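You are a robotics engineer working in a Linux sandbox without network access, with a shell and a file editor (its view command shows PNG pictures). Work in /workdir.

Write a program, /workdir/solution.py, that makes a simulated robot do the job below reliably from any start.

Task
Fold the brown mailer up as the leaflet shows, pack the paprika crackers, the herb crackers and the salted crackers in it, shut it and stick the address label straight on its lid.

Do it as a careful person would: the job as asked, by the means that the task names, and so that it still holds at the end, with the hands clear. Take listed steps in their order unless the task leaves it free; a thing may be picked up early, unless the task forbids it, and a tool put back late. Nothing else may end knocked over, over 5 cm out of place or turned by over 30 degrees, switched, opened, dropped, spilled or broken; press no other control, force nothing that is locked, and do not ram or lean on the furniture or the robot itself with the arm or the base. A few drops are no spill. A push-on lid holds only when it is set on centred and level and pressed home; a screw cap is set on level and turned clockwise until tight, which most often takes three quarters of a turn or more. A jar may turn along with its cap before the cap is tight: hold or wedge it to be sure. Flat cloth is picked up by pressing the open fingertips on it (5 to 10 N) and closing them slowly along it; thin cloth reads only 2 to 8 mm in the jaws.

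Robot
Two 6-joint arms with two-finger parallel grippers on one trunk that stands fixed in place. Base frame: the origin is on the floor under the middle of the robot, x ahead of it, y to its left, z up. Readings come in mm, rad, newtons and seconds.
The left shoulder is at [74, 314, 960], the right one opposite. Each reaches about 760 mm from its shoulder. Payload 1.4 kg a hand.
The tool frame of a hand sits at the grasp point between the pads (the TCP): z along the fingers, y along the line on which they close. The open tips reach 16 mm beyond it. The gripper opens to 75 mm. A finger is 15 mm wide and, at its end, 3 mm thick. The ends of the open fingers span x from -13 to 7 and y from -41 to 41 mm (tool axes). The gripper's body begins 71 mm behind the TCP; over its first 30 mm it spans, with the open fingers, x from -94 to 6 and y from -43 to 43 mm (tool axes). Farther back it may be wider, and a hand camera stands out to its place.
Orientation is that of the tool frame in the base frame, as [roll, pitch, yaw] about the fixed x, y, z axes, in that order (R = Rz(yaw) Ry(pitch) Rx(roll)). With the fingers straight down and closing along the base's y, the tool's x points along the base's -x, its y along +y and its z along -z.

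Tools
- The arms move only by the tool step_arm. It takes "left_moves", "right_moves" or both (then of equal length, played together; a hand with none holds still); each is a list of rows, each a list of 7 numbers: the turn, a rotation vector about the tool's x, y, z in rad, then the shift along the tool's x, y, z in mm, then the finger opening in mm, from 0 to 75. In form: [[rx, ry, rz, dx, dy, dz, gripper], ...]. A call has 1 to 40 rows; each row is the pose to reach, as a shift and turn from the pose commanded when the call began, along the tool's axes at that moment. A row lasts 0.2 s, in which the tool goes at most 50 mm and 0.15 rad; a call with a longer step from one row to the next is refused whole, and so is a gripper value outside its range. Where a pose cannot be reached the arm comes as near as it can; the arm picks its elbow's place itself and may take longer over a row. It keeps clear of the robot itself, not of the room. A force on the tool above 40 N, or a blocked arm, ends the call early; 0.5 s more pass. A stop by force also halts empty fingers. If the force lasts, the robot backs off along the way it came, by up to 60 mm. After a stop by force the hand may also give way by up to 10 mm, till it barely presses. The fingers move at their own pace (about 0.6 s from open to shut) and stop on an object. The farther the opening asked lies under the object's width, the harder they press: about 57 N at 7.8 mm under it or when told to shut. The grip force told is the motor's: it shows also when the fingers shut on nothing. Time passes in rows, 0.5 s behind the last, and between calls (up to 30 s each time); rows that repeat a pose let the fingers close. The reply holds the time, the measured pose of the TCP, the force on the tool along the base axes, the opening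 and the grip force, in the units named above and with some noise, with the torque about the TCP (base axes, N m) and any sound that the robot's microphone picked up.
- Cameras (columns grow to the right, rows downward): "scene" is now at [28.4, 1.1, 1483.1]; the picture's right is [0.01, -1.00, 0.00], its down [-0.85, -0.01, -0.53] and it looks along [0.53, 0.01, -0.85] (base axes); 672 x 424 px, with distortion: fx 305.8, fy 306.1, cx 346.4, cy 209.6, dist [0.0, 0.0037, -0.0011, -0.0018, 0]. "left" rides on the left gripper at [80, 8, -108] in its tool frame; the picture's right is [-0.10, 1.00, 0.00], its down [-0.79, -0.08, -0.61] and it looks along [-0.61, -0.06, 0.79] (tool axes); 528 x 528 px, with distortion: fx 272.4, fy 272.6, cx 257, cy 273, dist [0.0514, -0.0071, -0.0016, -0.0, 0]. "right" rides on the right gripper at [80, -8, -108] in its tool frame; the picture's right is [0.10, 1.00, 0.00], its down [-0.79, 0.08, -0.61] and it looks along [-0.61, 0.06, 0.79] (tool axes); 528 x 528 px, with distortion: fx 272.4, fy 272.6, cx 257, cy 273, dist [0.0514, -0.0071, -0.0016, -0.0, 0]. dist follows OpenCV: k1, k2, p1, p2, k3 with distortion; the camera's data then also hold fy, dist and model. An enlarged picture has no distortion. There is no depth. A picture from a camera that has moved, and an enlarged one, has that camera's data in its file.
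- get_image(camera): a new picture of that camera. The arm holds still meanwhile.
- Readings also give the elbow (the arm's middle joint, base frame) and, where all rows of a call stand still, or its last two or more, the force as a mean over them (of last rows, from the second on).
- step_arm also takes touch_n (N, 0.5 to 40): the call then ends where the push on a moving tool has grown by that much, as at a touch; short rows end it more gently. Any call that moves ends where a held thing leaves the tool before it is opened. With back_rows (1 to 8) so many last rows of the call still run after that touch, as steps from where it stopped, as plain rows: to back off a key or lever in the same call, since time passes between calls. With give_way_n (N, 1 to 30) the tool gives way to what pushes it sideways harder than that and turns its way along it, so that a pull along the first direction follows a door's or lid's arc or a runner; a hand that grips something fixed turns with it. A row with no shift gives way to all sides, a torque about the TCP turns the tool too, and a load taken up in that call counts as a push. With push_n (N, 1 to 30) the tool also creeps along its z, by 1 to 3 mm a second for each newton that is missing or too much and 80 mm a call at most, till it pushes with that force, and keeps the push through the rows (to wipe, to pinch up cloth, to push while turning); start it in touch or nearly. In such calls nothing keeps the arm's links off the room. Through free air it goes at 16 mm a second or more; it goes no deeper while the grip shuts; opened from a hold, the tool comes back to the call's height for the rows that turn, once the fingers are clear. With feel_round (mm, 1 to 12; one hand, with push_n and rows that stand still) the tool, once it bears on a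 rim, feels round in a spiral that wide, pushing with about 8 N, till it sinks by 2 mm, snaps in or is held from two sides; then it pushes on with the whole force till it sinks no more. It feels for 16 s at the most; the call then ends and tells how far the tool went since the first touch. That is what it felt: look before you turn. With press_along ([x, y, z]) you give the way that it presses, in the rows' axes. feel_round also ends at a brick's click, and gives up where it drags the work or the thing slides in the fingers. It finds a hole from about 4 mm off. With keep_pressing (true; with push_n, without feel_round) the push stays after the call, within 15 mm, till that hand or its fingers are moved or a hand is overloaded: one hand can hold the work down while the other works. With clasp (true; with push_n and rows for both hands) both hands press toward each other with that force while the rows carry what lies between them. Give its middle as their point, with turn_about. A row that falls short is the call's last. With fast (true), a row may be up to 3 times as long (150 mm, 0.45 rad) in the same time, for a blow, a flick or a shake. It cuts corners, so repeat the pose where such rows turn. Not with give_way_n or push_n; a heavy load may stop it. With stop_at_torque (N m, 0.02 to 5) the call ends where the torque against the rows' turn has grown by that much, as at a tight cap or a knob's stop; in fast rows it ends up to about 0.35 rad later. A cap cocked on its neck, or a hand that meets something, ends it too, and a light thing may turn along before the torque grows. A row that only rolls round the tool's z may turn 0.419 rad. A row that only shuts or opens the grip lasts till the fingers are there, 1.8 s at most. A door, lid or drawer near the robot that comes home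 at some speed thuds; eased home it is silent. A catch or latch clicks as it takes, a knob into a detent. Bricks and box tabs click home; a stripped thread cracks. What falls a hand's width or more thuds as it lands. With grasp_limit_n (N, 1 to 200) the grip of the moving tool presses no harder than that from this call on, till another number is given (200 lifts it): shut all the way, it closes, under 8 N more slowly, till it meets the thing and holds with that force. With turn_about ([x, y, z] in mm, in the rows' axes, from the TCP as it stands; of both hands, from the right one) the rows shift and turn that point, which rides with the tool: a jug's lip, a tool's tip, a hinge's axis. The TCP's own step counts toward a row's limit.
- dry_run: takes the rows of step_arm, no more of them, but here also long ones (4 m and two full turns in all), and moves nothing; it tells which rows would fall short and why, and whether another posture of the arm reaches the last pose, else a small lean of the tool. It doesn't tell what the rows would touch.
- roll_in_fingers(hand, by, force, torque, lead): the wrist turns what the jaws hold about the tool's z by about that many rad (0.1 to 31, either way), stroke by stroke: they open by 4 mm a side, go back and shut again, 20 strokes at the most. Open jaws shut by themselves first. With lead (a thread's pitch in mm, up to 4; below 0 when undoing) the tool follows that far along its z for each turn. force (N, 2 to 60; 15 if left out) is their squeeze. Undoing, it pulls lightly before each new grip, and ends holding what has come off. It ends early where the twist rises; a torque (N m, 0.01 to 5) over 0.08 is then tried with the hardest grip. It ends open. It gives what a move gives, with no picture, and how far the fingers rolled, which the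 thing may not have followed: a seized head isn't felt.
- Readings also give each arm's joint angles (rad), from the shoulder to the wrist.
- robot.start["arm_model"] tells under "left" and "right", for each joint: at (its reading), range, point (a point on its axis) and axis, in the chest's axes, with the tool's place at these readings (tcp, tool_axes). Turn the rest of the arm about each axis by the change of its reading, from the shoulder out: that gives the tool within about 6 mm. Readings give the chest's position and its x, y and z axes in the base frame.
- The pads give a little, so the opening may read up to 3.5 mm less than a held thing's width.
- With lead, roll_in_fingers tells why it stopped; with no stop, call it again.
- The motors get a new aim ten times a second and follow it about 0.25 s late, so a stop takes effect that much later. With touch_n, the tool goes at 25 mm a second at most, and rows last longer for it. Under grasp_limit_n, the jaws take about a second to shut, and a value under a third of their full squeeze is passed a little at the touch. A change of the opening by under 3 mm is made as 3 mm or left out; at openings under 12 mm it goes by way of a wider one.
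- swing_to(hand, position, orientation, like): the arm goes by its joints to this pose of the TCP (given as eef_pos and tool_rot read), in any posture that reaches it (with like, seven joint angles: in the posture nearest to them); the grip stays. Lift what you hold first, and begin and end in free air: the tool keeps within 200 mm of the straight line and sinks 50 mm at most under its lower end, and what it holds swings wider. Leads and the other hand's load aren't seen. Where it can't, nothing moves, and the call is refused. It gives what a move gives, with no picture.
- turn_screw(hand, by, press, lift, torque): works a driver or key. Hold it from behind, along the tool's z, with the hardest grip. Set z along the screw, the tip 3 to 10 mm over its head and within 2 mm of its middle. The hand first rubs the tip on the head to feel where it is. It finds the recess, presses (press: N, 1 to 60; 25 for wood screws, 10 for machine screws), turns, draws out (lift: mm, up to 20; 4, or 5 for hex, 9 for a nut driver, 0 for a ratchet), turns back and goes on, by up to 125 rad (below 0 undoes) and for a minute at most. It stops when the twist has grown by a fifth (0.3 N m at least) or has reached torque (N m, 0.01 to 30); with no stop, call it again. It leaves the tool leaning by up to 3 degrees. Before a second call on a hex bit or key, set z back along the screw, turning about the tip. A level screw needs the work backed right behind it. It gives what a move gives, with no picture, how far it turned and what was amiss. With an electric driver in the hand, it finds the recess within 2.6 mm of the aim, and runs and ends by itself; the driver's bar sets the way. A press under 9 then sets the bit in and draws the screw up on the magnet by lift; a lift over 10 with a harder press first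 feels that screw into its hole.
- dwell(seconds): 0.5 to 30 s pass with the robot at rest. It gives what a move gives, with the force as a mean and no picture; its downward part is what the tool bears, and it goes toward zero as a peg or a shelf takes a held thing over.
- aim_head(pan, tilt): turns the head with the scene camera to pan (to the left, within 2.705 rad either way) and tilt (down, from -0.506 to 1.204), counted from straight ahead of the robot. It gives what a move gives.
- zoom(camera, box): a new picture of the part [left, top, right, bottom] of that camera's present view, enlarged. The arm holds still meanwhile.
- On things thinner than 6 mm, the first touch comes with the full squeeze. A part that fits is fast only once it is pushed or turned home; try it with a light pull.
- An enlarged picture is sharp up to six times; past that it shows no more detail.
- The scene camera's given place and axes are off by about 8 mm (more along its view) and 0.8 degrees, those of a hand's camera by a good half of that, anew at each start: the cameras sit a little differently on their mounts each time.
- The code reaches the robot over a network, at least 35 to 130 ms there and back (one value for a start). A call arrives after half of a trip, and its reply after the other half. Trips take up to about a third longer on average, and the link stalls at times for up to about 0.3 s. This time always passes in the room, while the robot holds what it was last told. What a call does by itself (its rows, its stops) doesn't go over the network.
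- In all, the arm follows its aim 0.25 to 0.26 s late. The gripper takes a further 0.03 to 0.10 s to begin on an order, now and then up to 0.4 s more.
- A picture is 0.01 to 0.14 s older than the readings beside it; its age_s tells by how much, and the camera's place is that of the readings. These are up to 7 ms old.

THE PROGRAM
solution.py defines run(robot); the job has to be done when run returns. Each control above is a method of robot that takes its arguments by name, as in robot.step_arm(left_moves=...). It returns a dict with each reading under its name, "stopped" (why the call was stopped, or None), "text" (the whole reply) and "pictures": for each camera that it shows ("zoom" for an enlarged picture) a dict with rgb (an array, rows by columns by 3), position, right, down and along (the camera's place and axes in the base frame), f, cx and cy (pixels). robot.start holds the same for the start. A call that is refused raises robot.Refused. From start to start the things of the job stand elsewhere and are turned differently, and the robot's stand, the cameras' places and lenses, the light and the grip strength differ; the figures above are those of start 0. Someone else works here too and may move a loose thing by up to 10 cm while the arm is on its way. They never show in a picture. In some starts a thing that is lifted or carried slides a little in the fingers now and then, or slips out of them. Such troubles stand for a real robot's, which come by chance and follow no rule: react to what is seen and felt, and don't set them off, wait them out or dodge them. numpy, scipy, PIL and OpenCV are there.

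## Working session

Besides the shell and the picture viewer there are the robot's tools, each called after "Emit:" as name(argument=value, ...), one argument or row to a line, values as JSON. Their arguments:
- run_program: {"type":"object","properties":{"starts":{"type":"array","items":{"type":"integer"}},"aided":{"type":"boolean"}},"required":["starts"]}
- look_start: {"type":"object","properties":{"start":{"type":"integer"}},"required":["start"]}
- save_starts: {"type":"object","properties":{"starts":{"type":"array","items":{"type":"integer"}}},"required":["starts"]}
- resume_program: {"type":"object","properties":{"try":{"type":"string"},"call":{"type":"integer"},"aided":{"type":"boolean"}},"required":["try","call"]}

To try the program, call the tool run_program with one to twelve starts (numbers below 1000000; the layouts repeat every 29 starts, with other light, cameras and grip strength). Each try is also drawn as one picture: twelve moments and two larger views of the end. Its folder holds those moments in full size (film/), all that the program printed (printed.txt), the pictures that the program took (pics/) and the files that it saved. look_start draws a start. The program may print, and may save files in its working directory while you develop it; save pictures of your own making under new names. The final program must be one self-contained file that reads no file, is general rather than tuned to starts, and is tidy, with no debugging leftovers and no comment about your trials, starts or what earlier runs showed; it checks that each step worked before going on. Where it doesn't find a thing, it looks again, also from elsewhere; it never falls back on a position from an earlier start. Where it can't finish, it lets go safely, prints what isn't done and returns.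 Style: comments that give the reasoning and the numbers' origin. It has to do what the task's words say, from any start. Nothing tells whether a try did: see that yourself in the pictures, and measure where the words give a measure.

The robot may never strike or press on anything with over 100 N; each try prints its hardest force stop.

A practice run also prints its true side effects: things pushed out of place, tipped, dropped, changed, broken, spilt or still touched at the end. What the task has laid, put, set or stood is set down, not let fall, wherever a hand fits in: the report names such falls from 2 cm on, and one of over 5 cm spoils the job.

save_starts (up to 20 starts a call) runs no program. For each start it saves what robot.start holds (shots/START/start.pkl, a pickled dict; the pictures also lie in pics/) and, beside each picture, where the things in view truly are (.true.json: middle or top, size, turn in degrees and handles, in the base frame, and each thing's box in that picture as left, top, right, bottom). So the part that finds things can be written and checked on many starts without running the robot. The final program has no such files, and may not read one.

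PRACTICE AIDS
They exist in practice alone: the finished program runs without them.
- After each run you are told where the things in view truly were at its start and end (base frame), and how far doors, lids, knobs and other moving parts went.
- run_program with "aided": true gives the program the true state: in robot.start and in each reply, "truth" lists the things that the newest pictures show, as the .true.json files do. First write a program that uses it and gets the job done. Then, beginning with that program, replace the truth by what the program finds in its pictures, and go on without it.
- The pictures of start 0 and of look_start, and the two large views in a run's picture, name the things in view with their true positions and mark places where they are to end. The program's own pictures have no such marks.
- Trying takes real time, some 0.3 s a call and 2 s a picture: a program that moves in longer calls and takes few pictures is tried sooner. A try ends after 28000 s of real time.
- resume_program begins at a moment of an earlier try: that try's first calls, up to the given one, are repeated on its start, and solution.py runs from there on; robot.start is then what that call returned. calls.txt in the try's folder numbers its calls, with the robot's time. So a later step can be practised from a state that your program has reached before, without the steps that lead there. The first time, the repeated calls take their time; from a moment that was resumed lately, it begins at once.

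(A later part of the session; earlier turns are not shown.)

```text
truly, parts that move: brown mailer right front ear turns from 90 (shut) to 0 (open) degrees: -0 at the start, -0 to 142.6 on the way, 89.5 at the end; brown mailer front wall turns from 90 (shut) to 0 (open) degrees: 0 at the start, -3.5 to 128.7 on the way, 89.2 at the end; brown mailer left front ear turns from 90 (shut) to 0 (open) degrees: -0 at the start, -0 to 145.2 on the way, 89.5 at the end; brown mailer right outer wall turns from 90 (shut) to 0 (open) degrees: -0 at the start, -0 to 90.4 on the way, 89.6 at the end; brown mailer left inner wall turns from 90 (shut) to 0 (open) degrees: 0 at the start, 0 to 111 on the way, 87.3 at the end; brown mailer right wall top turns from 90 (shut) to 0 (open) degrees: 0 at the start, 0 to 98.7 on the way, 82.9 at the end; brown mailer left wall top turns from 90 (shut) to 0 (open) degrees: 0 at the start, -0.1 to 98.2 on the way, 92 at the end; brown mailer left outer wall turns from 90 (shut) to 0 (open) degrees: -0 at the start, -0.7 to 90.5 on the way, 89.5 at the end
The label lies 0.6 degrees from straight.
left: [] t 732 wall 2120

start 62: the program ran to its end; ended at 723 s after 333 calls; force stops 0; side effects: none; picture: runs/087_start62/film.png
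truly, at the start (base frame, mm): brown mailer middle [426.0, 41.0, 741.0], turned -101.0 degrees; paprika crackers middle [432.0, 415.0, 753.0], turned -94.0 degrees; brown mailer inside top [430.0, 40.0, 743.0], turned -101.0 degrees; herb crackers middle [506.0, 406.0, 753.0], turned -101.0 degrees; salted crackers middle [581.0, 396.0, 753.0], turned -95.0 degrees; address label middle [426.0, -313.0, 815.0], turned -87.0 degrees; brown mailer right front ear middle [321.0, -61.0, 741.0], turned to -0.0 degrees (shut 90.0, open 0.0); brown mailer front wall middle [343.0, 57.0, 741.0], turned to 0.0 degrees (shut 90.0, open 0.0); brown mailer left front ear middle [367.0, 175.0, 741.0], turned to -0.0 degrees (shut 90.0, open 0.0); brown mailer right outer wall middle [402.0, -84.0, 741.0], turned to -0.0 degrees (shut 90.0, open 0.0); brown mailer right wall top middle [396.0, -116.0, 741.0], turned to 0.0 degrees (shut 90.0, open 0.0); brown mailer right inner wall middle [390.0, -147.0, 741.0], turned to 0.0 degrees (shut 90.0, open 0.0); brown mailer left inner wall middle [463.0, 229.0, 741.0], turned to 0.0 degrees (shut 90.0, open 0.0); brown mailer left wall top middle [457.0, 198.0, 741.0], turned to 0.0 degrees (shut 90.0, open 0.0); brown mailer left outer wall middle [451.0, 166.0, 741.0], turned to -0.0 degrees (shut 90.0, open 0.0); order tray middle [506.0, 406.0, 746.0], turned -97.0 degrees
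truly, at the end (base frame, mm): brown mailer middle [349.0, 137.0, 741.0], turned -119.0 degrees; paprika crackers middle [432.0, 415.0, 753.0], turned -94.0 degrees; brown mailer inside top [352.0, 135.0, 743.0], turned -119.0 degrees; herb crackers middle [506.0, 406.0, 753.0], turned -101.0 degrees; salted crackers middle [581.0, 396.0, 753.0], turned -95.0 degrees; address label middle [426.0, -313.0, 815.0], turned -87.0 degrees; brown mailer left inner wall middle [404.0, 239.0, 811.0], turned to 35.9 degrees (shut 90.0, open 0.0); label feeder middle [469.0, -310.0, 777.0], turned -87.0 degrees; brown mailer left wall top middle [414.0, 258.0, 788.0], turned to 52.0 degrees (shut 90.0, open 0.0); brown mailer left lid wing middle [498.0, 179.0, 841.0], turned to -4.7 degrees (shut 90.0, open 0.0); brown mailer left front ear middle [353.0, 251.0, 778.0], turned to 73.2 degrees (shut 90.0, open 0.0); brown mailer left outer wall middle [405.0, 241.0, 763.0], turned to 47.3 degrees (shut 90.0, open 0.0); brown mailer left back ear middle [440.0, 203.0, 777.0], turned to 76.3 degrees (shut 90.0, open 0.0); order tray middle [506.0, 406.0, 746.0], turned -97.0 degrees; brown mailer tuck flap middle [477.0, 67.0, 913.0], turned to 1.3 degrees (shut 90.0, open 0.0); brown mailer lid middle [445.0, 85.0, 841.0], turned to 1.1 degrees (shut 90.0, open 0.0)
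truly, parts that move: brown mailer right front ear turns from 90 (shut) to 0 (open) degrees: -0 at the start, -0.1 to 145.3 on the way, 72.6 at the end; brown mailer front wall turns from 90 (shut) to 0 (open) degrees: 0 at the start, -3.2 to 129.5 on the way, 58.4 at the end; brown mailer left front ear turns from 90 (shut) to 0 (open) degrees: -0 at the start, -0 to 145.6 on the way, 73.2 at the end; brown mailer right outer wall turns from 90 (shut) to 0 (open) degrees: -0 at the start, -0 to 88.3 on the way, 12.7 at the end; brown mailer right wall top turns from 90 (shut) to 0 (open) degrees: 0 at the start, -0.3 to 8.8 on the way, 0.7 at the end; brown mailer right inner wall turns from 90 (shut) to 0 (open) degrees: 0 at the start, -0.5 to 7.9 on the way, 0.8 at the end; brown mailer left inner wall turns from 90 (shut) to 0 (open) degrees: 0 at the start, 0 to 69.6 on the way, 35.9 at the end; brown mailer left wall top turns from 90 (shut) to 0 (open) degrees: 0 at the start, -0.6 to 97.8 on the way, 52 at the end
roll side wall 1 over: sabotage r1
roll side wall 1 over: the tabs of the left side do not click
roll side wall 1 over: the tabs of the left side do not click
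roll side wall 1 over: the tabs of the left side do not click
left: ['roll side wall 1 over'] t 723 wall 2041

start 63: the program ran to its end; ended at 363 s after 197 calls; force stops 0; side effects: none; picture: runs/087_start63/film.png
truly, at the start (base frame, mm): brown mailer middle [450.0, -120.0, 741.0], turned -90.0 degrees; paprika crackers middle [415.0, 313.0, 753.0], turned -174.0 degrees; brown mailer inside top [454.0, -120.0, 743.0], turned -90.0 degrees; herb crackers middle [419.0, 238.0, 753.0], turned 179.0 degrees; salted crackers middle [422.0, 163.0, 753.0], turned -175.0 degrees; address label middle [442.0, -450.0, 815.0], turned -90.0 degrees; brown mailer front wall middle [365.0, -120.0, 741.0], turned to 0.0 degrees (shut 90.0, open 0.0); brown mailer left front ear middle [366.0, 0.0, 741.0], turned to -0.0 degrees (shut 90.0, open 0.0); brown mailer right front ear middle [366.0, -240.0, 741.0], turned to -0.0 degrees (shut 90.0, open 0.0); order tray middle [419.0, 238.0, 746.0], turned -177.0 degrees; brown mailer left outer wall middle [450.0, 8.0, 741.0], turned to -0.0 degrees (shut 90.0, open 0.0); brown mailer left inner wall middle [450.0, 72.0, 741.0], turned to 0.0 degrees (shut 90.0, open 0.0); brown mailer right outer wall middle [450.0, -247.0, 741.0], turned to -0.0 degrees (shut 90.0, open 0.0); brown mailer left wall top middle [450.0, 40.0, 741.0], turned to 0.0 degrees (shut 90.0, open 0.0); brown mailer right wall top middle [450.0, -280.0, 741.0], turned to 0.0 degrees (shut 90.0, open 0.0); brown mailer back wall middle [536.0, -120.0, 741.0], turned to -0.0 degrees (shut 90.0, open 0.0)
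truly, at the end (base frame, mm): brown mailer middle [402.0, -153.0, 742.0], turned -89.0 degrees; paprika crackers middle [415.0, 313.0, 753.0], turned -174.0 degrees; brown mailer inside top [406.0, -153.0, 743.0], turned -89.0 degrees; herb crackers middle [419.0, 238.0, 753.0], turned 179.0 degrees; salted crackers middle [422.0, 163.0, 753.0], turned -175.0 degrees; address label middle [442.0, -450.0, 815.0], turned -90.0 degrees; label feeder middle [485.0, -450.0, 777.0], turned -90.0 degrees; brown mailer right inner wall middle [407.0, -345.0, 742.0], turned to 0.8 degrees (shut 90.0, open 0.0); brown mailer right wall top middle [406.0, -313.0, 742.0], turned to -0.6 degrees (shut 90.0, open 0.0); order tray middle [419.0, 238.0, 746.0], turned -177.0 degrees; brown mailer right outer wall middle [405.0, -281.0, 742.0], turned to -0.1 degrees (shut 90.0, open 0.0); brown mailer right lid wing middle [561.0, -258.0, 796.0], turned to 0.0 degrees (shut 90.0, open 0.0); brown mailer right front ear middle [321.0, -275.0, 743.0], turned to 1.3 degrees (shut 90.0, open 0.0); brown mailer right back ear middle [486.0, -271.0, 755.0], turned to 0.0 degrees (shut 90.0, open 0.0); brown mailer lid middle [557.0, -149.0, 796.0], turned to 0.2 degrees (shut 90.0, open 0.0); brown mailer back wall middle [484.0, -151.0, 756.0], turned to 28.7 degrees (shut 90.0, open 0.0)
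truly, parts that move: brown mailer front wall turns from 90 (shut) to 0 (open) degrees: 0 at the start, -3 to 1.3 on the way, 1 at the end; brown mailer left front ear turns from 90 (shut) to 0 (open) degrees: -0 at the start, -0.1 to -0 on the way, -0.1 at the end; brown mailer right front ear turns from 90 (shut) to 0 (open) degrees: -0 at the start, -0 to 3.8 on the way, 1.3 at the end; brown mailer left outer wall turns from 90 (shut) to 0 (open) degrees: -0 at the start, -0 to 0.2 on the way, 0.2 at the end; brown mailer left inner wall turns from 90 (shut) to 0 (open) degrees: 0 at the start, 0 to 0.1 on the way, -0 at the end; brown mailer right outer wall turns from 90 (shut) to 0 (open) degrees: -0 at the start, -0.2 to 3.4 on the way, -0.1 at the end; brown mailer left wall top turns from 90 (shut) to 0 (open) degrees: 0 at the start, -0.1 to 0 on the way, -0.1 at the end; brown mailer right wall top turns from 90 (shut) to 0 (open) degrees: 0 at the start, -0.6 to 1.7 on the way, -0.6 at the end
left: ['raise the back wall'] t 363 wall 818

start 64: the program ran to its end; ended at 882 s after 456 calls; force stops 0; side effects: none; picture: runs/087_start64/film.png
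truly, at the start (base frame, mm): brown mailer middle [477.0, 100.0, 741.0], turned -75.0 degrees; paprika crackers middle [440.0, 420.0, 753.0], turned -87.0 degrees; brown mailer inside top [480.0, 102.0, 743.0], turned -75.0 degrees; herb crackers middle [515.0, 420.0, 753.0], turned -94.0 degrees; salted crackers middle [590.0, 420.0, 753.0], turned -88.0 degrees; address label middle [455.0, -264.0, 815.0], turned -96.0 degrees; brown mailer right front ear middle [427.0, -37.0, 741.0], turned to -0.0 degrees (shut 90.0, open 0.0); brown mailer front wall middle [394.0, 78.0, 741.0], turned to 0.0 degrees (shut 90.0, open 0.0); brown mailer right outer wall middle [510.0, -23.0, 741.0], turned to -0.0 degrees (shut 90.0, open 0.0); brown mailer left front ear middle [364.0, 194.0, 741.0], turned to -0.0 degrees (shut 90.0, open 0.0); brown mailer right wall top middle [519.0, -54.0, 741.0], turned to 0.0 degrees (shut 90.0, open 0.0); brown mailer right inner wall middle [527.0, -84.0, 741.0], turned to 0.0 degrees (shut 90.0, open 0.0); label feeder middle [497.0, -269.0, 777.0], turned -96.0 degrees; brown mailer left outer wall middle [443.0, 224.0, 741.0], turned to -0.0 degrees (shut 90.0, open 0.0); order tray middle [515.0, 420.0, 746.0], turned -90.0 degrees; brown mailer right back ear middle [589.0, 7.0, 741.0], turned to 0.0 degrees (shut 90.0, open 0.0)
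truly, at the end (base frame, mm): brown mailer middle [266.0, -73.0, 121.0], turned -108.0 degrees; salted crackers middle [297.0, -32.0, 30.0], turned -21.0 degrees; spice jar middle [419.0, -473.0, 1340.0], turned 168.0 degrees; label feeder middle [497.0, -269.0, 777.0], turned -96.0 degrees; order tray middle [515.0, 420.0, 746.0], turned -90.0 degrees
truly, parts that move: brown mailer right front ear turns from 90 (shut) to 0 (open) degrees: -0 at the start, -0 to 146.9 on the way, 89.5 at the end; brown mailer front wall turns from 90 (shut) to 0 (open) degrees: 0 at the start, -5.2 to 128.2 on the way, 90.5 at the end; brown mailer right outer wall turns from 90 (shut) to 0 (open) degrees: -0 at the start, -0 to 90.4 on the way, 89.5 at the end; brown mailer left front ear turns from 90 (shut) to 0 (open) degrees: -0 at the start, -0 to 141.4 on the way, 89.5 at the end; brown mailer right wall top turns from 90 (shut) to 0 (open) degrees: 0 at the start, -0.1 to 98 on the way, 92.4 at the end; brown mailer right inner wall turns from 90 (shut) to 0 (open) degrees: 0 at the start, 0 to 108.8 on the way, 86.9 at the end; brown mailer left outer wall turns from 90 (shut) to 0 (open) degrees: -0 at the start, -0.7 to 90.5 on the way, 89.5 at the end; brown mailer right back ear turns from 90 (shut) to 0 (open) degrees: 0 at the start, -0.4 to 150 on the way, 89.5 at the end
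roll side wall 2 over: sabotage r2
fold the lid's flaps: sabotage w
fold the lid's flaps: the right hand has not got what it should hold
fold the lid's flaps: the right hand has not got what it should hold
stick the label on: the mailer is not to be made out
backing off: the mailer is not to be made out
quit at stick the label on: the mailer is not to be made out t 861 wall 2634

start 65: the program ran to its end; ended at 736 s after 392 calls; force stops 0; side effects: none; picture: runs/087_start65/film.png
truly, at the start (base frame, mm): brown mailer middle [409.0, -101.0, 741.0], turned -68.0 degrees; paprika crackers middle [516.0, 245.0, 753.0], turned -95.0 degrees; brown mailer inside top [413.0, -100.0, 743.0], turned -68.0 degrees; herb crackers middle [590.0, 234.0, 753.0], turned -102.0 degrees; salted crackers middle [665.0, 224.0, 753.0], turned -96.0 degrees; address label middle [401.0, -464.0, 815.0], turned -95.0 degrees; brown mailer front wall middle [330.0, -133.0, 741.0], turned to 0.0 degrees (shut 90.0, open 0.0); brown mailer right front ear middle [375.0, -244.0, 741.0], turned to -0.0 degrees (shut 90.0, open 0.0); brown mailer left front ear middle [286.0, -21.0, 741.0], turned to -0.0 degrees (shut 90.0, open 0.0); brown mailer right outer wall middle [456.0, -220.0, 741.0], turned to -0.0 degrees (shut 90.0, open 0.0); brown mailer left outer wall middle [361.0, 17.0, 741.0], turned to -0.0 degrees (shut 90.0, open 0.0); brown mailer right wall top middle [468.0, -250.0, 741.0], turned to 0.0 degrees (shut 90.0, open 0.0); brown mailer left wall top middle [349.0, 47.0, 741.0], turned to 0.0 degrees (shut 90.0, open 0.0); brown mailer back wall middle [488.0, -69.0, 741.0], turned to -0.0 degrees (shut 90.0, open 0.0); brown mailer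 right inner wall middle [480.0, -279.0, 741.0], turned to 0.0 degrees (shut 90.0, open 0.0); brown mailer left inner wall middle [338.0, 77.0, 741.0], turned to 0.0 degrees (shut 90.0, open 0.0)
truly, at the end (base frame, mm): brown mailer middle [391.0, -29.0, 741.0], turned -91.0 degrees; salted crackers middle [398.0, 24.0, 752.0], turned 178.0 degrees; address label middle [401.0, -464.0, 815.0], turned -95.0 degrees; label feeder middle [443.0, -468.0, 777.0], turned -95.0 degrees; brown mailer right wall top middle [389.0, -124.0, 799.0], turned to 91.7 degrees (shut 90.0, open 0.0); brown mailer right outer wall middle [389.0, -127.0, 771.0], turned to 89.5 degrees (shut 90.0, open 0.0); brown mailer right lid wing middle [389.0, -116.0, 776.0], turned to 90.1 degrees (shut 90.0, open 0.0); brown mailer right inner wall middle [389.0, -120.0, 771.0], turned to 87.5 degrees (shut 90.0, open 0.0); brown mailer right front ear middle [357.0, -123.0, 770.0], turned to 89.5 degrees (shut 90.0, open 0.0); order tray middle [590.0, 235.0, 746.0], turned -98.0 degrees; brown mailer left wall top middle [393.0, 66.0, 799.0], turned to 92.7 degrees (shut 90.0, open 0.0); brown mailer left outer wall middle [393.0, 70.0, 771.0], turned to 89.5 degrees (shut 90.0, open 0.0)
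truly, parts that move: brown mailer front wall turns from 90 (shut) to 0 (open) degrees: 0 at the start, -3.3 to 128.7 on the way, 89.2 at the end; brown mailer right front ear turns from 90 (shut) to 0 (open) degrees: -0 at the start, -0 to 148 on the way, 89.5 at the end; brown mailer left front ear turns from 90 (shut) to 0 (open) degrees: -0 at the start, -0 to 145.2 on the way, 89.5 at the end; brown mailer right outer wall turns from 90 (shut) to 0 (open) degrees: -0 at the start, -1.1 to 90.5 on the way, 89.5 at the end; brown mailer left outer wall turns from 90 (shut) to 0 (open) degrees: -0 at the start, -0 to 90.5 on the way, 89.5 at the end; brown mailer right wall top turns from 90 (shut) to 0 (open) degrees: 0 at the start, -0.1 to 94.7 on the way, 91.7 at the end; brown mailer left wall top turns from 90 (shut) to 0 (open) degrees: 0 at the start, 0 to 98.5 on the way, 92.7 at the end; brown mailer back wall turns from 90 (shut) to 0 (open) degrees: -0 at the start, -1.1 to 91.3 on the way, 91.1 at the end
stick the label on: the label is not to be seen
stick the label on: the label is not to be seen
stick the label on: the label is not to be seen
stick the label on: the label is not to be seen
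left: ['stick the label on'] t 736 wall 2030

start 67: the program ran to its end; ended at 886 s after 455 calls; force stops 0; side effects: none; picture: runs/087_start67/film.png
truly, at the start (base frame, mm): brown mailer middle [451.0, 20.0, 741.0], turned -98.0 degrees; paprika crackers middle [422.0, 346.0, 753.0], turned -94.0 degrees; brown mailer inside top [455.0, 20.0, 743.0], turned -98.0 degrees; herb crackers middle [497.0, 337.0, 753.0], turned -101.0 degrees; salted crackers middle [571.0, 329.0, 753.0], turned -95.0 degrees; address label middle [443.0, -383.0, 815.0], turned -73.0 degrees; label feeder middle [484.0, -370.0, 777.0], turned -73.0 degrees; brown mailer right inner wall middle [423.0, -169.0, 741.0], turned to 0.0 degrees (shut 90.0, open 0.0); brown mailer right wall top middle [428.0, -138.0, 741.0], turned to 0.0 degrees (shut 90.0, open 0.0); order tray middle [497.0, 337.0, 746.0], turned -97.0 degrees; brown mailer right front ear middle [351.0, -86.0, 741.0], turned to -0.0 degrees (shut 90.0, open 0.0); brown mailer right outer wall middle [433.0, -106.0, 741.0], turned to -0.0 degrees (shut 90.0, open 0.0); brown mailer right back ear middle [517.0, -111.0, 741.0], turned to 0.0 degrees (shut 90.0, open 0.0)
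truly, at the end (base frame, mm): brown mailer middle [400.0, 13.0, 741.0], turned -87.0 degrees; salted crackers middle [399.0, 61.0, 752.0], turned -179.0 degrees; address label middle [411.0, -9.0, 799.0], turned -88.0 degrees; label feeder middle [484.0, -371.0, 777.0], turned -73.0 degrees; order tray middle [496.0, 337.0, 746.0], turned -97.0 degrees; brown mailer left wall top middle [396.0, 108.0, 800.0], turned to 90.2 degrees (shut 90.0, open 0.0); brown mailer right wall top middle [404.0, -82.0, 799.0], turned to 92.1 degrees (shut 90.0, open 0.0); brown mailer left outer wall middle [396.0, 111.0, 771.0], turned to 89.5 degrees (shut 90.0, open 0.0); brown mailer left inner wall middle [396.0, 104.0, 771.0], turned to 89.1 degrees (shut 90.0, open 0.0); brown mailer left front ear middle [364.0, 107.0, 769.0], turned to 89.5 degrees (shut 90.0, open 0.0); brown mailer left lid wing middle [397.0, 95.0, 776.0], turned to 103.1 degrees (shut 90.0, open 0.0); brown mailer right outer wall middle [405.0, -85.0, 771.0], turned to 89.5 degrees (shut 90.0, open 0.0); brown mailer right front ear middle [372.0, -84.0, 769.0], turned to 89.5 degrees (shut 90.0, open 0.0); brown mailer right inner wall middle [404.0, -78.0, 771.0], turned to 87.2 degrees (shut 90.0, open 0.0); brown mailer right lid wing middle [404.0, -69.0, 776.0], turned to 102.5 degrees (shut 90.0, open 0.0)
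truly, parts that move: brown mailer right inner wall turns from 90 (shut) to 0 (open) degrees: 0 at the start, 0 to 109.9 on the way, 87.2 at the end; brown mailer right wall top turns from 90 (shut) to 0 (open) degrees: 0 at the start, 0 to 98.6 on the way, 92.1 at the end; brown mailer right front ear turns from 90 (shut) to 0 (open) degrees: -0 at the start, -0 to 146.2 on the way, 89.5 at the end; brown mailer right outer wall turns from 90 (shut) to 0 (open) degrees: -0 at the start, -0 to 90.4 on the way, 89.5 at the end; brown mailer right back ear turns from 90 (shut) to 0 (open) degrees: 0 at the start, -0.5 to 149.6 on the way, 89.5 at the end; brown mailer left inner wall turns from 90 (shut) to 0 (open) degrees: 0 at the start, 0 to 110.2 on the way, 89.1 at the end; brown mailer left wall top turns from 90 (shut) to 0 (open) degrees: 0 at the start, -0.3 to 98.3 on the way, 90.2 at the end; brown mailer left front ear turns from 90 (shut) to 0 (open) degrees: -0 at the start, -0 to 145.6 on the way, 89.5 at the end
roll side wall 2 over: sabotage r2
pack cracker box 2: the left hand has not got what it should hold
fold the lid's flaps: sabotage w
fold the lid's flaps: the right hand has not got what it should hold
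The label lies 0.4 degrees from straight.
left: [] t 885 wall 2545

start 68: the program ran to its end; ended at 751 s after 407 calls; force stops 0; side effects: none; picture: runs/087_start68/film.png
truly, at the start (base frame, mm): brown mailer middle [350.0, -6.0, 741.0], turned -86.0 degrees; paprika crackers middle [340.0, 320.0, 753.0], turned -87.0 degrees; brown mailer inside top [354.0, -6.0, 743.0], turned -86.0 degrees; herb crackers middle [415.0, 320.0, 753.0], turned -94.0 degrees; salted crackers middle [490.0, 320.0, 753.0], turned -88.0 degrees; address label middle [378.0, -371.0, 815.0], turned -82.0 degrees; label feeder middle [421.0, -365.0, 777.0], turned -82.0 degrees; brown mailer right inner wall middle [365.0, -197.0, 741.0], turned to 0.0 degrees (shut 90.0, open 0.0); brown mailer right wall top middle [363.0, -166.0, 741.0], turned to 0.0 degrees (shut 90.0, open 0.0); brown mailer right front ear middle [275.0, -132.0, 741.0], turned to -0.0 degrees (shut 90.0, open 0.0); brown mailer right outer wall middle [360.0, -133.0, 741.0], turned to -0.0 degrees (shut 90.0, open 0.0); order tray middle [415.0, 320.0, 746.0], turned -90.0 degrees; brown mailer right back ear middle [443.0, -119.0, 741.0], turned to 0.0 degrees (shut 90.0, open 0.0); brown mailer left inner wall middle [335.0, 185.0, 741.0], turned to 0.0 degrees (shut 90.0, open 0.0); brown mailer right lid wing middle [528.0, -101.0, 741.0], turned to 0.0 degrees (shut 90.0, open 0.0); brown mailer left wall top middle [338.0, 153.0, 741.0], turned to 0.0 degrees (shut 90.0, open 0.0)
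truly, at the end (base frame, mm): brown mailer middle [436.0, 7.0, 741.0], turned -84.0 degrees; salted crackers middle [433.0, 58.0, 752.0], turned 6.0 degrees; address label middle [378.0, -371.0, 815.0], turned -82.0 degrees; label feeder middle [421.0, -365.0, 777.0], turned -82.0 degrees; order tray middle [415.0, 320.0, 746.0], turned -90.0 degrees; brown mailer left wall top middle [426.0, 101.0, 799.0], turned to 91.7 degrees (shut 90.0, open 0.0); spice jar middle [123.0, -572.0, 1340.0], turned -177.0 degrees; brown mailer left outer wall middle [426.0, 105.0, 771.0], turned to 89.5 degrees (shut 90.0, open 0.0); brown mailer right wall top middle [446.0, -88.0, 799.0], turned to 92.6 degrees (shut 90.0, open 0.0); brown mailer left front ear middle [394.0, 98.0, 770.0], turned to 89.5 degrees (shut 90.0, open 0.0); brown mailer left inner wall middle [427.0, 98.0, 771.0], turned to 87.5 degrees (shut 90.0, open 0.0); brown mailer left lid wing middle [428.0, 88.0, 776.0], turned to 103.2 degrees (shut 90.0, open 0.0); brown mailer right front ear middle [414.0, -91.0, 770.0], turned to 89.5 degrees (shut 90.0, open 0.0); brown mailer right outer wall middle [447.0, -91.0, 771.0], turned to 89.5 degrees (shut 90.0, open 0.0); brown mailer right lid wing middle [446.0, -80.0, 776.0], turned to 90.2 degrees (shut 90.0, open 0.0); brown mailer right inner wall middle [446.0, -84.0, 771.0], turned to 86.7 degrees (shut 90.0, open 0.0)
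truly, parts that move: brown mailer right inner wall turns from 90 (shut) to 0 (open) degrees: 0 at the start, 0 to 110 on the way, 86.7 at the end; brown mailer right wall top turns from 90 (shut) to 0 (open) degrees: 0 at the start, 0 to 98.7 on the way, 92.6 at the end; brown mailer right front ear turns from 90 (shut) to 0 (open) degrees: -0 at the start, -0 to 145.8 on the way, 89.5 at the end; brown mailer right outer wall turns from 90 (shut) to 0 (open) degrees: -0 at the start, -0.6 to 90.4 on the way, 89.5 at the end; brown mailer right back ear turns from 90 (shut) to 0 (open) degrees: 0 at the start, -0.9 to 153.6 on the way, 89.5 at the end; brown mailer left inner wall turns from 90 (shut) to 0 (open) degrees: 0 at the start, 0 to 110.5 on the way, 87.5 at the end; brown mailer right lid wing turns from 90 (shut) to 0 (open) degrees: 0 at the start, -8.7 to 172 on the way, 90.2 at the end; brown mailer left wall top turns from 90 (shut) to 0 (open) degrees: 0 at the start, 0 to 94 on the way, 91.7 at the end
pack cracker box 2: the arm was stopped: stopped in row 4 (left hand): the held thing left the tool; the commanded pose is now the measured one
stick the label on: the label is not to be seen
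stick the label on: the label is not to be seen
stick the label on: the label is not to be seen
stick the label on: the label is not to be seen
left: ['stick the label on'] t 751 wall 2108

start 69: the program ran to its end; ended at 707 s after 389 calls; force stops 0; side effects: none; picture: runs/087_start69/film.png
truly, at the start (base frame, mm): brown mailer middle [387.0, -7.0, 741.0], turned -77.0 degrees; paprika crackers middle [462.0, 305.0, 753.0], turned -102.0 degrees; brown mailer inside top [391.0, -6.0, 743.0], turned -77.0 degrees; herb crackers middle [535.0, 285.0, 753.0], turned -109.0 degrees; salted crackers middle [607.0, 266.0, 753.0], turned -103.0 degrees; address label middle [411.0, -412.0, 815.0], turned -89.0 degrees; label feeder middle [454.0, -411.0, 777.0], turned -89.0 degrees; brown mailer right inner wall middle [430.0, -194.0, 741.0], turned to 0.0 degrees (shut 90.0, open 0.0); brown mailer right front ear middle [332.0, -143.0, 741.0], turned to -0.0 degrees (shut 90.0, open 0.0); brown mailer right wall top middle [423.0, -163.0, 741.0], turned to 0.0 degrees (shut 90.0, open 0.0); brown mailer right outer wall middle [416.0, -131.0, 741.0], turned to -0.0 degrees (shut 90.0, open 0.0); order tray middle [535.0, 285.0, 746.0], turned -105.0 degrees; brown mailer right back ear middle [496.0, -105.0, 741.0], turned to 0.0 degrees (shut 90.0, open 0.0); brown mailer left inner wall middle [343.0, 179.0, 741.0], turned to 0.0 degrees (shut 90.0, open 0.0)
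truly, at the end (base frame, mm): brown mailer middle [410.0, 9.0, 741.0], turned -85.0 degrees; salted crackers middle [408.0, 57.0, 752.0], turned -175.0 degrees; address label middle [411.0, -412.0, 815.0], turned -89.0 degrees; label feeder middle [454.0, -411.0, 777.0], turned -89.0 degrees; order tray middle [535.0, 285.0, 746.0], turned -105.0 degrees; brown mailer left wall top middle [401.0, 104.0, 799.0], turned to 92.6 degrees (shut 90.0, open 0.0); brown mailer right wall top middle [418.0, -85.0, 799.0], turned to 92.7 degrees (shut 90.0, open 0.0); brown mailer left outer wall middle [401.0, 108.0, 771.0], turned to 89.5 degrees (shut 90.0, open 0.0); brown mailer left inner wall middle [402.0, 100.0, 771.0], turned to 86.7 degrees (shut 90.0, open 0.0); brown mailer left front ear middle [369.0, 101.0, 770.0], turned to 89.5 degrees (shut 90.0, open 0.0); brown mailer right outer wall middle [418.0, -89.0, 771.0], turned to 89.5 degrees (shut 90.0, open 0.0); brown mailer left lid wing middle [403.0, 91.0, 776.0], turned to 103.2 degrees (shut 90.0, open 0.0); brown mailer right front ear middle [386.0, -88.0, 770.0], turned to 89.5 degrees (shut 90.0, open 0.0); brown mailer right lid wing middle [417.0, -77.0, 776.0], turned to 90.4 degrees (shut 90.0, open 0.0); brown mailer right inner wall middle [418.0, -82.0, 771.0], turned to 86.6 degrees (shut 90.0, open 0.0)
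truly, parts that move: brown mailer right inner wall turns from 90 (shut) to 0 (open) degrees: 0 at the start, 0 to 109.9 on the way, 86.6 at the end; brown mailer right front ear turns from 90 (shut) to 0 (open) degrees: -0 at the start, -0 to 146.9 on the way, 89.5 at the end; brown mailer right wall top turns from 90 (shut) to 0 (open) degrees: 0 at the start, -0.3 to 98.1 on the way, 92.7 at the end; brown mailer right outer wall turns from 90 (shut) to 0 (open) degrees: -0 at the start, -0.1 to 90.5 on the way, 89.5 at the end; brown mailer right back ear turns from 90 (shut) to 0 (open) degrees: 0 at the start, -1.4 to 152.7 on the way, 89.5 at the end; brown mailer left inner wall turns from 90 (shut) to 0 (open) degrees: 0 at the start, 0 to 109.3 on the way, 86.7 at the end; brown mailer left wall top turns from 90 (shut) to 0 (open) degrees: 0 at the start, 0 to 98.6 on the way, 92.6 at the end; brown mailer left back ear turns from 90 (shut) to 0 (open) degrees: 0 at the start, -1.4 to 152.5 on the way, 89.5 at the end
stick the label on: the label is not to be seen
stick the label on: the label is not to be seen
stick the label on: the label is not to be seen
stick the label on: the label is not to be seen
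left: ['stick the label on'] t 707 wall 1984

start 71: the program ran to its end; ended at 690 s after 315 calls; force stops 1, the hardest at 40 N; side effects: none; picture: runs/087_start71/film.png
truly, at the start (base frame, mm): brown mailer middle [455.0, -81.0, 741.0], turned -96.0 degrees; paprika crackers middle [448.0, 245.0, 753.0], turned -90.0 degrees; brown mailer inside top [459.0, -82.0, 743.0], turned -96.0 degrees; herb crackers middle [523.0, 241.0, 753.0], turned -97.0 degrees; salted crackers middle [598.0, 237.0, 753.0], turned -91.0 degrees; address label middle [481.0, -458.0, 815.0], turned -88.0 degrees; label feeder middle [524.0, -457.0, 777.0], turned -88.0 degrees; brown mailer right inner wall middle [437.0, -272.0, 741.0], turned to 0.0 degrees (shut 90.0, open 0.0); brown mailer right wall top middle [440.0, -240.0, 741.0], turned to 0.0 degrees (shut 90.0, open 0.0); brown mailer right front ear middle [360.0, -192.0, 741.0], turned to -0.0 degrees (shut 90.0, open 0.0); brown mailer right outer wall middle [443.0, -208.0, 741.0], turned to -0.0 degrees (shut 90.0, open 0.0); order tray middle [523.0, 241.0, 746.0], turned -93.0 degrees
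truly, at the end (base frame, mm): brown mailer middle [445.0, -90.0, 741.0], turned -55.0 degrees; paprika crackers middle [448.0, 245.0, 753.0], turned -90.0 degrees; brown mailer inside top [448.0, -88.0, 743.0], turned -55.0 degrees; herb crackers middle [523.0, 241.0, 753.0], turned -97.0 degrees; salted crackers middle [598.0, 237.0, 753.0], turned -91.0 degrees; address label middle [481.0, -458.0, 815.0], turned -88.0 degrees; label feeder middle [524.0, -457.0, 777.0], turned -88.0 degrees; brown mailer right front ear middle [444.0, -214.0, 775.0], turned to 74.9 degrees (shut 90.0, open 0.0); brown mailer right inner wall middle [515.0, -190.0, 807.0], turned to 40.6 degrees (shut 90.0, open 0.0); brown mailer right wall top middle [526.0, -207.0, 783.0], turned to 52.5 degrees (shut 90.0, open 0.0); order tray middle [523.0, 241.0, 746.0], turned -93.0 degrees; brown mailer right outer wall middle [514.0, -189.0, 761.0], turned to 40.7 degrees (shut 90.0, open 0.0); brown mailer left lid wing middle [472.0, 61.0, 843.0], turned to -0.3 degrees (shut 90.0, open 0.0); brown mailer front wall middle [377.0, -137.0, 754.0], turned to 25.0 degrees (shut 90.0, open 0.0); brown mailer right lid wing middle [598.0, -115.0, 841.0], turned to -7.5 degrees (shut 90.0, open 0.0); brown mailer right back ear middle [542.0, -145.0, 777.0], turned to 77.7 degrees (shut 90.0, open 0.0)
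truly, parts that move: brown mailer right inner wall turns from 90 (shut) to 0 (open) degrees: 0 at the start, 0 to 72.7 on the way, 40.6 at the end; brown mailer right wall top turns from 90 (shut) to 0 (open) degrees: 0 at the start, -0.3 to 91.7 on the way, 52.5 at the end; brown mailer right front ear turns from 90 (shut) to 0 (open) degrees: -0 at the start, -0 to 147.9 on the way, 74.9 at the end; brown mailer right outer wall turns from 90 (shut) to 0 (open) degrees: -0 at the start, -0.3 to 90.5 on the way, 40.7 at the end; brown mailer left inner wall turns from 90 (shut) to 0 (open) degrees: 0 at the start, 0 to 7.6 on the way, 0.9 at the end; brown mailer right back ear turns from 90 (shut) to 0 (open) degrees: 0 at the start, -0.9 to 154 on the way, 77.7 at the end; brown mailer left front ear turns from 90 (shut) to 0 (open) degrees: -0 at the start, -0 to 142.2 on the way, 70.9 at the end; brown mailer left outer wall turns from 90 (shut) to 0 (open) degrees: -0 at the start, -0 to 88.4 on the way, 28.1 at the end
roll side wall 1 over: sabotage r1
roll side wall 1 over: the tabs of the right side do not click
roll side wall 1 over: the tabs of the right side do not click
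roll side wall 1 over: the arm was stopped: stopped in row 10 (right hand): the force on the tool passed its limit at 40 N (the readings are from after the stop); the commanded pose is now the measured one
left: ['roll side wall 1 over'] t 672 wall 1947

start 72: the program ran to its end; ended at 701 s after 368 calls; force stops 0; side effects: none; picture: runs/087_start72/film.png
truly, at the start (base frame, mm): brown mailer middle [468.0, 118.0, 741.0], turned -85.0 degrees; paprika crackers middle [636.0, 407.0, 753.0], turned 75.0 degrees; brown mailer inside top [472.0, 118.0, 743.0], turned -85.0 degrees; herb crackers middle [565.0, 431.0, 753.0], turned 68.0 degrees; salted crackers middle [494.0, 455.0, 753.0], turned 74.0 degrees; address label middle [422.0, -237.0, 815.0], turned -91.0 degrees; brown mailer right front ear middle [395.0, -9.0, 741.0], turned to -0.0 degrees (shut 90.0, open 0.0); brown mailer front wall middle [383.0, 110.0, 741.0], turned to 0.0 degrees (shut 90.0, open 0.0); brown mailer right outer wall middle [479.0, -9.0, 741.0], turned to -0.0 degrees (shut 90.0, open 0.0); brown mailer right wall top middle [482.0, -42.0, 741.0], turned to 0.0 degrees (shut 90.0, open 0.0); brown mailer right inner wall middle [485.0, -73.0, 741.0], turned to 0.0 degrees (shut 90.0, open 0.0); label feeder middle [465.0, -238.0, 777.0], turned -91.0 degrees; brown mailer left front ear middle [373.0, 229.0, 741.0], turned to -0.0 degrees (shut 90.0, open 0.0); brown mailer right back ear middle [562.0, 6.0, 741.0], turned to 0.0 degrees (shut 90.0, open 0.0); brown mailer back wall middle [553.0, 125.0, 741.0], turned to -0.0 degrees (shut 90.0, open 0.0); brown mailer left outer wall middle [456.0, 245.0, 741.0], turned to -0.0 degrees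 (shut 90.0, open 0.0)
truly, at the end (base frame, mm): brown mailer middle [428.0, -1.0, 741.0], turned -83.0 degrees; paprika crackers middle [428.0, 48.0, 752.0], turned 7.0 degrees; address label middle [443.0, -23.0, 799.0], turned -84.0 degrees; spice jar middle [419.0, -473.0, 1340.0], turned 168.0 degrees; label feeder middle [465.0, -238.0, 777.0], turned -91.0 degrees; order tray middle [565.0, 431.0, 746.0], turned 72.0 degrees; brown mailer right wall top middle [439.0, -96.0, 799.0], turned to 92.5 degrees (shut 90.0, open 0.0); brown mailer left wall top middle [417.0, 93.0, 799.0], turned to 91.4 degrees (shut 90.0, open 0.0); brown mailer right front ear middle [407.0, -100.0, 770.0], turned to 89.5 degrees (shut 90.0, open 0.0); brown mailer right outer wall middle [440.0, -99.0, 771.0], turned to 89.5 degrees (shut 90.0, open 0.0); brown mailer left outer wall middle [417.0, 96.0, 771.0], turned to 89.5 degrees (shut 90.0, open 0.0); brown mailer right lid wing middle [439.0, -88.0, 776.0], turned to 90.0 degrees (shut 90.0, open 0.0); brown mailer right inner wall middle [439.0, -92.0, 771.0], turned to 86.7 degrees (shut 90.0, open 0.0); brown mailer left inner wall middle [418.0, 89.0, 771.0], turned to 87.9 degrees (shut 90.0, open 0.0); brown mailer left front ear middle [385.0, 89.0, 770.0], turned to 89.5 degrees (shut 90.0, open 0.0); brown mailer left lid wing middle [419.0, 80.0, 776.0], turned to 103.2 degrees (shut 90.0, open 0.0)
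truly, parts that move: brown mailer right front ear turns from 90 (shut) to 0 (open) degrees: -0 at the start, -0 to 145.5 on the way, 89.5 at the end; brown mailer front wall turns from 90 (shut) to 0 (open) degrees: 0 at the start, -4.1 to 128.7 on the way, 89.2 at the end; brown mailer right outer wall turns from 90 (shut) to 0 (open) degrees: -0 at the start, -0 to 90.4 on the way, 89.5 at the end; brown mailer right wall top turns from 90 (shut) to 0 (open) degrees: 0 at the start, 0 to 98.7 on the way, 92.5 at the end; brown mailer right inner wall turns from 90 (shut) to 0 (open) degrees: 0 at the start, 0 to 109.7 on the way, 86.7 at the end; brown mailer left front ear turns from 90 (shut) to 0 (open) degrees: -0 at the start, -0 to 147.9 on the way, 89.5 at the end; brown mailer right back ear turns from 90 (shut) to 0 (open) degrees: 0 at the start, -0.9 to 152.4 on the way, 89.5 at the end; brown mailer back wall turns from 90 (shut) to 0 (open) degrees: -0 at the start, -1.7 to 91.3 on the way, 91.2 at the end
The label lies 1.1 degrees from straight.
left: [] t 700 wall 1967
```

```bash
cd /workdir; cat m/d_vision.py; cat seg.sh; cat tr.py; cat ld.py
```

```text
# ------------------------------------------------------------------ pictures

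TABLE_Z = 740.0  # a usual worktop; calibration refines it


class View:
    """A picture with its camera's place P and axes R (right, down, along)."""

    def __init__(self, picture):
        self.rgb = picture['rgb']
        self.P = np.array(picture['position'], float)
        self.R = Rotation.from_matrix(np.stack([picture[k] for k in ('right', 'down', 'along')], 1)).as_matrix()
        self.focal = np.array([picture['f'], picture.get('fy', picture['f'])])
        self.middle = np.array([picture['cx'], picture['cy']])
        self.dist = picture.get('dist')
        self.size = np.array(self.rgb.shape[1::-1])

    def project(self, points, P=None, R=None):
        d = (points - (self.P if P is None else P)) @ (self.R if R is None else R)
        depth = np.maximum(d[..., 2], 1e-3)
        x, y = d[..., 0] / depth, d[..., 1] / depth
        if self.dist is not None:
            k1, k2, p1, p2, k3 = self.dist
            r2 = np.minimum(x * x + y * y, 3)  # the polynomial means nothing outside the picture
            gain = 1 + k1 * r2 + k2 * r2 ** 2 + k3 * r2 ** 3
            x, y = (x * gain + 2 * p1 * x * y + p2 * (r2 + 2 * x * x),
                    y * gain + p1 * (r2 + 2 * y * y) + 2 * p2 * x * y)
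        return np.stack([x, y], -1) * self.focal + self.middle

    def sees(self, pixels, margin=3):
        return ((pixels >= margin) & (pixels < self.size - margin)).all(-1)

    def logs(self, blur=0.7):
        """Logarithms of the colours: their differences do not depend on how bright the light is."""
        return np.log(cv2.GaussianBlur(self.rgb.astype(np.float32), (0, 0), blur) + 4)


def sample(image, pixels):
    """An image read at a 2-d array of pixel positions; NaN outside it."""
    pixels = np.clip(pixels, -1e4, 1e4).astype(np.float32)
    return cv2.remap(image, pixels[..., 0], pixels[..., 1], cv2.INTER_LINEAR, borderValue=(np.nan,) * 3)


class TopView:
    """An image of the scene camera's redrawn as seen from straight above, true at one height."""

    def __init__(self, view, image, height, middle=(520, 0), half=(380, 640), mm=3.0):
        self.corner, self.mm = np.subtract(middle[:2], half), mm
        x, y = np.mgrid[0:2 * half[0]:mm, 0:2 * half[1]:mm] + self.corner[:, None, None]
        self.x, self.y = x, y
        self.image = sample(image, view.project(np.dstack([x, y, np.full_like(x, height)])))

    def match(self, outline, turns, hole=None, band=12):
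        """Where the image is highest just inside an outline and lowest just outside it: x, y, turn; the contrast."""
        image, best = np.nan_to_num(self.image), (None, -np.inf)
        width = int(band / self.mm)
        for turn in turns:
            shapes = [shape @ rot(Z, turn)[:2, :2].T / self.mm for shape in (outline, hole) if shape is not None]
            low = shapes[0].min(0) - width - 1
            mask = np.zeros((shapes[0].max(0) + width + 2 - low).astype(int), np.uint8)
            for shape, value in zip(shapes, (1, 0)):
                cv2.fillPoly(mask, [np.round((shape - low)[:, ::-1] * 16).astype(np.int32)], value, shift=4)
            brush = np.ones((2 * width + 1,) * 2, np.uint8)
            inside, outside = mask - cv2.erode(mask, brush), cv2.dilate(mask, brush) - mask
            pattern = (inside / inside.sum() - outside / outside.sum()).astype(np.float32)
            _, score, _, spot = cv2.minMaxLoc(cv2.matchTemplate(image, pattern, cv2.TM_CCORR))
            if score > best[1]:
                best = np.r_[self.corner + (spot[::-1] - low) * self.mm, turn], score
        return best


def centred(length, width):
    return np.array(rectangle(-length / 2, length / 2, -width / 2, width / 2))


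def find_blank(view, table_z):
    """The card's red is about twice its blue, the table's about the same as its blue."""
    logs = view.logs()
    top = TopView(view, np.clip(logs[..., 0] - logs[..., 2], 0, 0.7), table_z, mm=4.0)
    place, contrast = top.match(BLANK, range(-45, 46, 2))
    return place if contrast > 0.2 else None


def find_table_edge(view, table_z):
    """The top is brighter than its front face: find the last line right across at which it gets brighter."""
    top = TopView(view, view.logs(0.5).min(-1), table_z, (350, 0), (170, 450), 1.0)
    rise = np.nanpercentile(top.image[6:] - top.image[:-6], 30, axis=1)
    peaks = np.nonzero((rise[1:-1] > 0.03) & (rise[1:-1] >= rise[:-2]) & (rise[1:-1] > rise[2:]))[0]
    return top.x[peaks[-1] + 4, 0] if len(peaks) else None


TRAY = np.array([260.0, 170, 22])  # as high as the boxes on it
FEEDER = np.array([118.0, 120, 75])
FEEDER_BEHIND = 43.0  # from the label's middle to the feeder's
LABEL = np.array([80.0, 60])
CRACKERS = np.array([74.0, 42, 18])


def darkness(view):
    """1 for black and for strong colours, 0 for the table."""
    weakest = view.logs().min(-1)
    return np.clip((np.percentile(weakest, 90) - weakest - 0.3) / 0.5, 0, 1).astype(np.float32)


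def find_tray(view, table_z, edge_x):
    top = TopView(view, darkness(view), table_z + 10, mm=4.0)
    top.image[top.x < edge_x] = 0
    place, contrast = top.match(centred(*TRAY[:2]), range(-90, 90, 3))
    return place if contrast > 0.5 else None


def find_feeder(view, table_z, edge_x):
    """The place of the white label that sticks out of the black feeder, to some millimetres."""
    top = TopView(view, darkness(view), table_z + FEEDER[2])
    top.image[top.x < edge_x] = 0
    place, contrast = top.match(centred(*FEEDER[:2]) + [FEEDER_BEHIND, 0], range(-40, 41, 3), centred(*LABEL))
    return place if contrast > 0.35 else None


def fit_rectangle(view, image, place, size, origin, axes=np.eye(3), reach=10):
    """Move a rectangle in the plane of these axes till its sides lie where the image falls off outward.
    Returns its place, and the share of its sides that do."""
    rim, out = edge_points(centred(*size), 4)
    for reach in (reach, 5, 2.5):
        steps = np.arange(-reach - 1, reach + 1.01, 0.25)
        line = (rim[:, None] + steps[:, None] * out[:, None]) @ rot(Z, place[2]).T + [*place[:2], 0]
        values = np.nan_to_num(sample(image, view.project(origin + line @ axes.T)))
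        fall = values[:, :-8] - values[:, 8:]
        found = fall.max(1) > 0.4 * np.percentile(fall.max(1), 75)
        offset = steps[4:-4][fall.argmax(1)][found]
        slopes = np.c_[out[:, :2], np.radians(np.cross(rim, out)[:, 2])][found]
        step, left, _ = newton_step(lambda x: np.c_[x @ slopes.T - offset, x * 0.01], 3, reach / 5)
        place = place + np.r_[rot(Z, place[2])[:2, :2] @ step[:2], step[2]]
    return place, np.sum(np.abs(left[:-3]) < 1) / len(rim)


def cracker_colour(view, name):
    """How strongly each pixel shows this box's colour; the brown card stays under 0.1."""
    red, green, blue = np.moveaxis(np.log(np.exp(view.logs()) + 12), -1, 0)  # the 12 calms the dark tray's noise
    return {'paprika': red - green - 0.6 * np.maximum(green - blue, 0) - 0.15,
            'herb': green - 0.6 * red - 0.4 * blue, 'salted': blue - red}[name].astype(np.float32)


def find_crackers(view, name, top_z, edge_x, **area):
    """Place and turn (of the long side) of a box that lies flat with its top at top_z; None if there is none."""
    top = TopView(view, cracker_colour(view, name), top_z, mm=1.0, **area)
    mask = ((top.image > 0.25) & (top.x > edge_x)).astype(np.uint8)
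    mask = cv2.morphologyEx(cv2.morphologyEx(mask, cv2.MORPH_OPEN, np.ones((2, 2))), cv2.MORPH_CLOSE, np.ones((9, 9)))
    blobs = [cv2.convexHull(c) for c in cv2.findContours(mask, cv2.RETR_EXTERNAL, cv2.CHAIN_APPROX_NONE)[0]]
    blobs = [blob for blob in blobs if 0.5 < cv2.contourArea(blob) / CRACKERS[0] / CRACKERS[1] < 1.9]
    if not blobs:
        return None
    hull = max(blobs, key=cv2.contourArea)[:, 0, ::-1] + top.corner - 0.5
    # The sides that face the camera widen the blob, so its two far edges place the box.
    toward = (view.P[:2] - hull.mean(0)) * CRACKERS[2] / (view.P[2] - top_z)
    best = None
    for turn in np.arange(-90, 90, 1.0):
        axes = rot(Z, turn)[:2, :2]
        local, side = hull @ axes, toward @ axes
        excess = np.ptp(local, axis=0) - CRACKERS[:2]
        misfit = np.abs(excess - np.clip(excess, 0, np.abs(side))).sum() + 0.3 * excess.sum()
        middle = np.where(side < 0, local.max(0) - CRACKERS[:2] / 2, local.min(0) + CRACKERS[:2] / 2)
        if best is None or misfit < best[0]:
            best = misfit, np.r_[axes @ middle, turn]
    return best[1]


# seg.sh folder from-pattern [lines]
awk -v p="$2" -v n=${3:-30} 'index($0,p)&&!f{f=1} f&&c++<n' runs/$1/log.txt | cut -c1-230
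exec(open('/workdir/ld.py').read())
class R0: Refused=KeyError
def mkjob(r):
    j=Job.__new__(Job); d=pickle.loads(pickle.dumps(r['state'])); j.arms={h:Arm(s) for h,s in SIDE.items()}
    for h,a in d.pop('arms').items(): j.arms[h].__dict__.update(a,row=Row(*a['row']),burden=None)
    j.things={k:Block(*b) for k,b in d.pop('things').items()}; d.pop('scene'); j.__dict__.update(d); j.angles={'base':0,**j.angles}
    v=View.__new__(View); v.__dict__.update(r['view']); return j,v
def truth(r,j):
    a={**j.angles,**r['true'][1]}; return np.r_[r['true'][0],[a[k] for k in ORDER]]
def belief(j): return np.r_[j.place,[j.angles[k] for k in ORDER]]
def draw(s,st,txt=''):
    im=s.view.rgb.copy(); im[np.isnan(s.card)]//=2; im=cv2.resize(im,None,fx=1,fy=1)
    p,out,th,ln,b=(v[0] for v in s.edges(st[None],slice(None)))
    for q,k,c in zip(p+out*(th*(b==0))[:,None],b,ON_CREASE):
        if k<2: cv2.circle(im,tuple(np.round(q*4).astype(int).tolist()),5,(255,0,0) if k==0 else (0,255,255) if c else (0,255,0),-1,cv2.LINE_AA,2)
    cv2.putText(im,txt,(5,15),0,0.5,(0,0,255),2); return im
def short(k): return ''.join(w[0] for w in k.split()) if ' ' in k else k[0].upper() if k!='base' else 'P'
def recs(f): return [r for r in loads(f'/workdir/runs/{f}/data.pkl') if r['kind']=='look' and r['true'][0] is not None]
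FULL={'front':'front wall','back':'back wall','lid':'lid','tuck':'tuck flap'}
for _h in SIDE: FULL.update({f'{_h} {b}':f'{_h} {a}' for a,b in (('outer wall','outer'),('wall top','top'),('inner wall','inner'),('front ear','front ear'),('back ear','back ear'),('lid wing','wing'))})
import pickle,glob,time,sys,os
for f in sorted(glob.glob('/workdir/m/[a-w]_*.py')): exec(compile(open(f).read(),f,'exec'))
np.set_printoptions(precision=1,suppress=True,linewidth=190)
STARTS=[0,1,2,3,4,5,6,7,8,10,13,14]
def cal(s): return pickle.load(open(f'/workdir/runs/079_start{s}/cal.pkl','rb'))
def pic(o): return list(o['reply']['pictures'].values())[0]
def mont(ims,cols,name='a'):
    h=max(i.shape[0] for i in ims); w=max(i.shape[1] for i in ims); ims=[np.pad(i if i.ndim==3 else np.dstack([i]*3),((0,h-i.shape[0]),(0,w-i.shape[1]),(0,0))) for i in ims]
    ims+=[0*ims[0]]*(-len(ims)%cols); cv2.imwrite(f'/workdir/pics/{name}.png',np.vstack([np.hstack(ims[i:i+cols]) for i in range(0,len(ims),cols)])[...,::-1].astype(np.uint8))
def loads(path):
    with open(path,'rb') as f:
        while True:
            try: yield pickle.load(f)
            except EOFError: return
```

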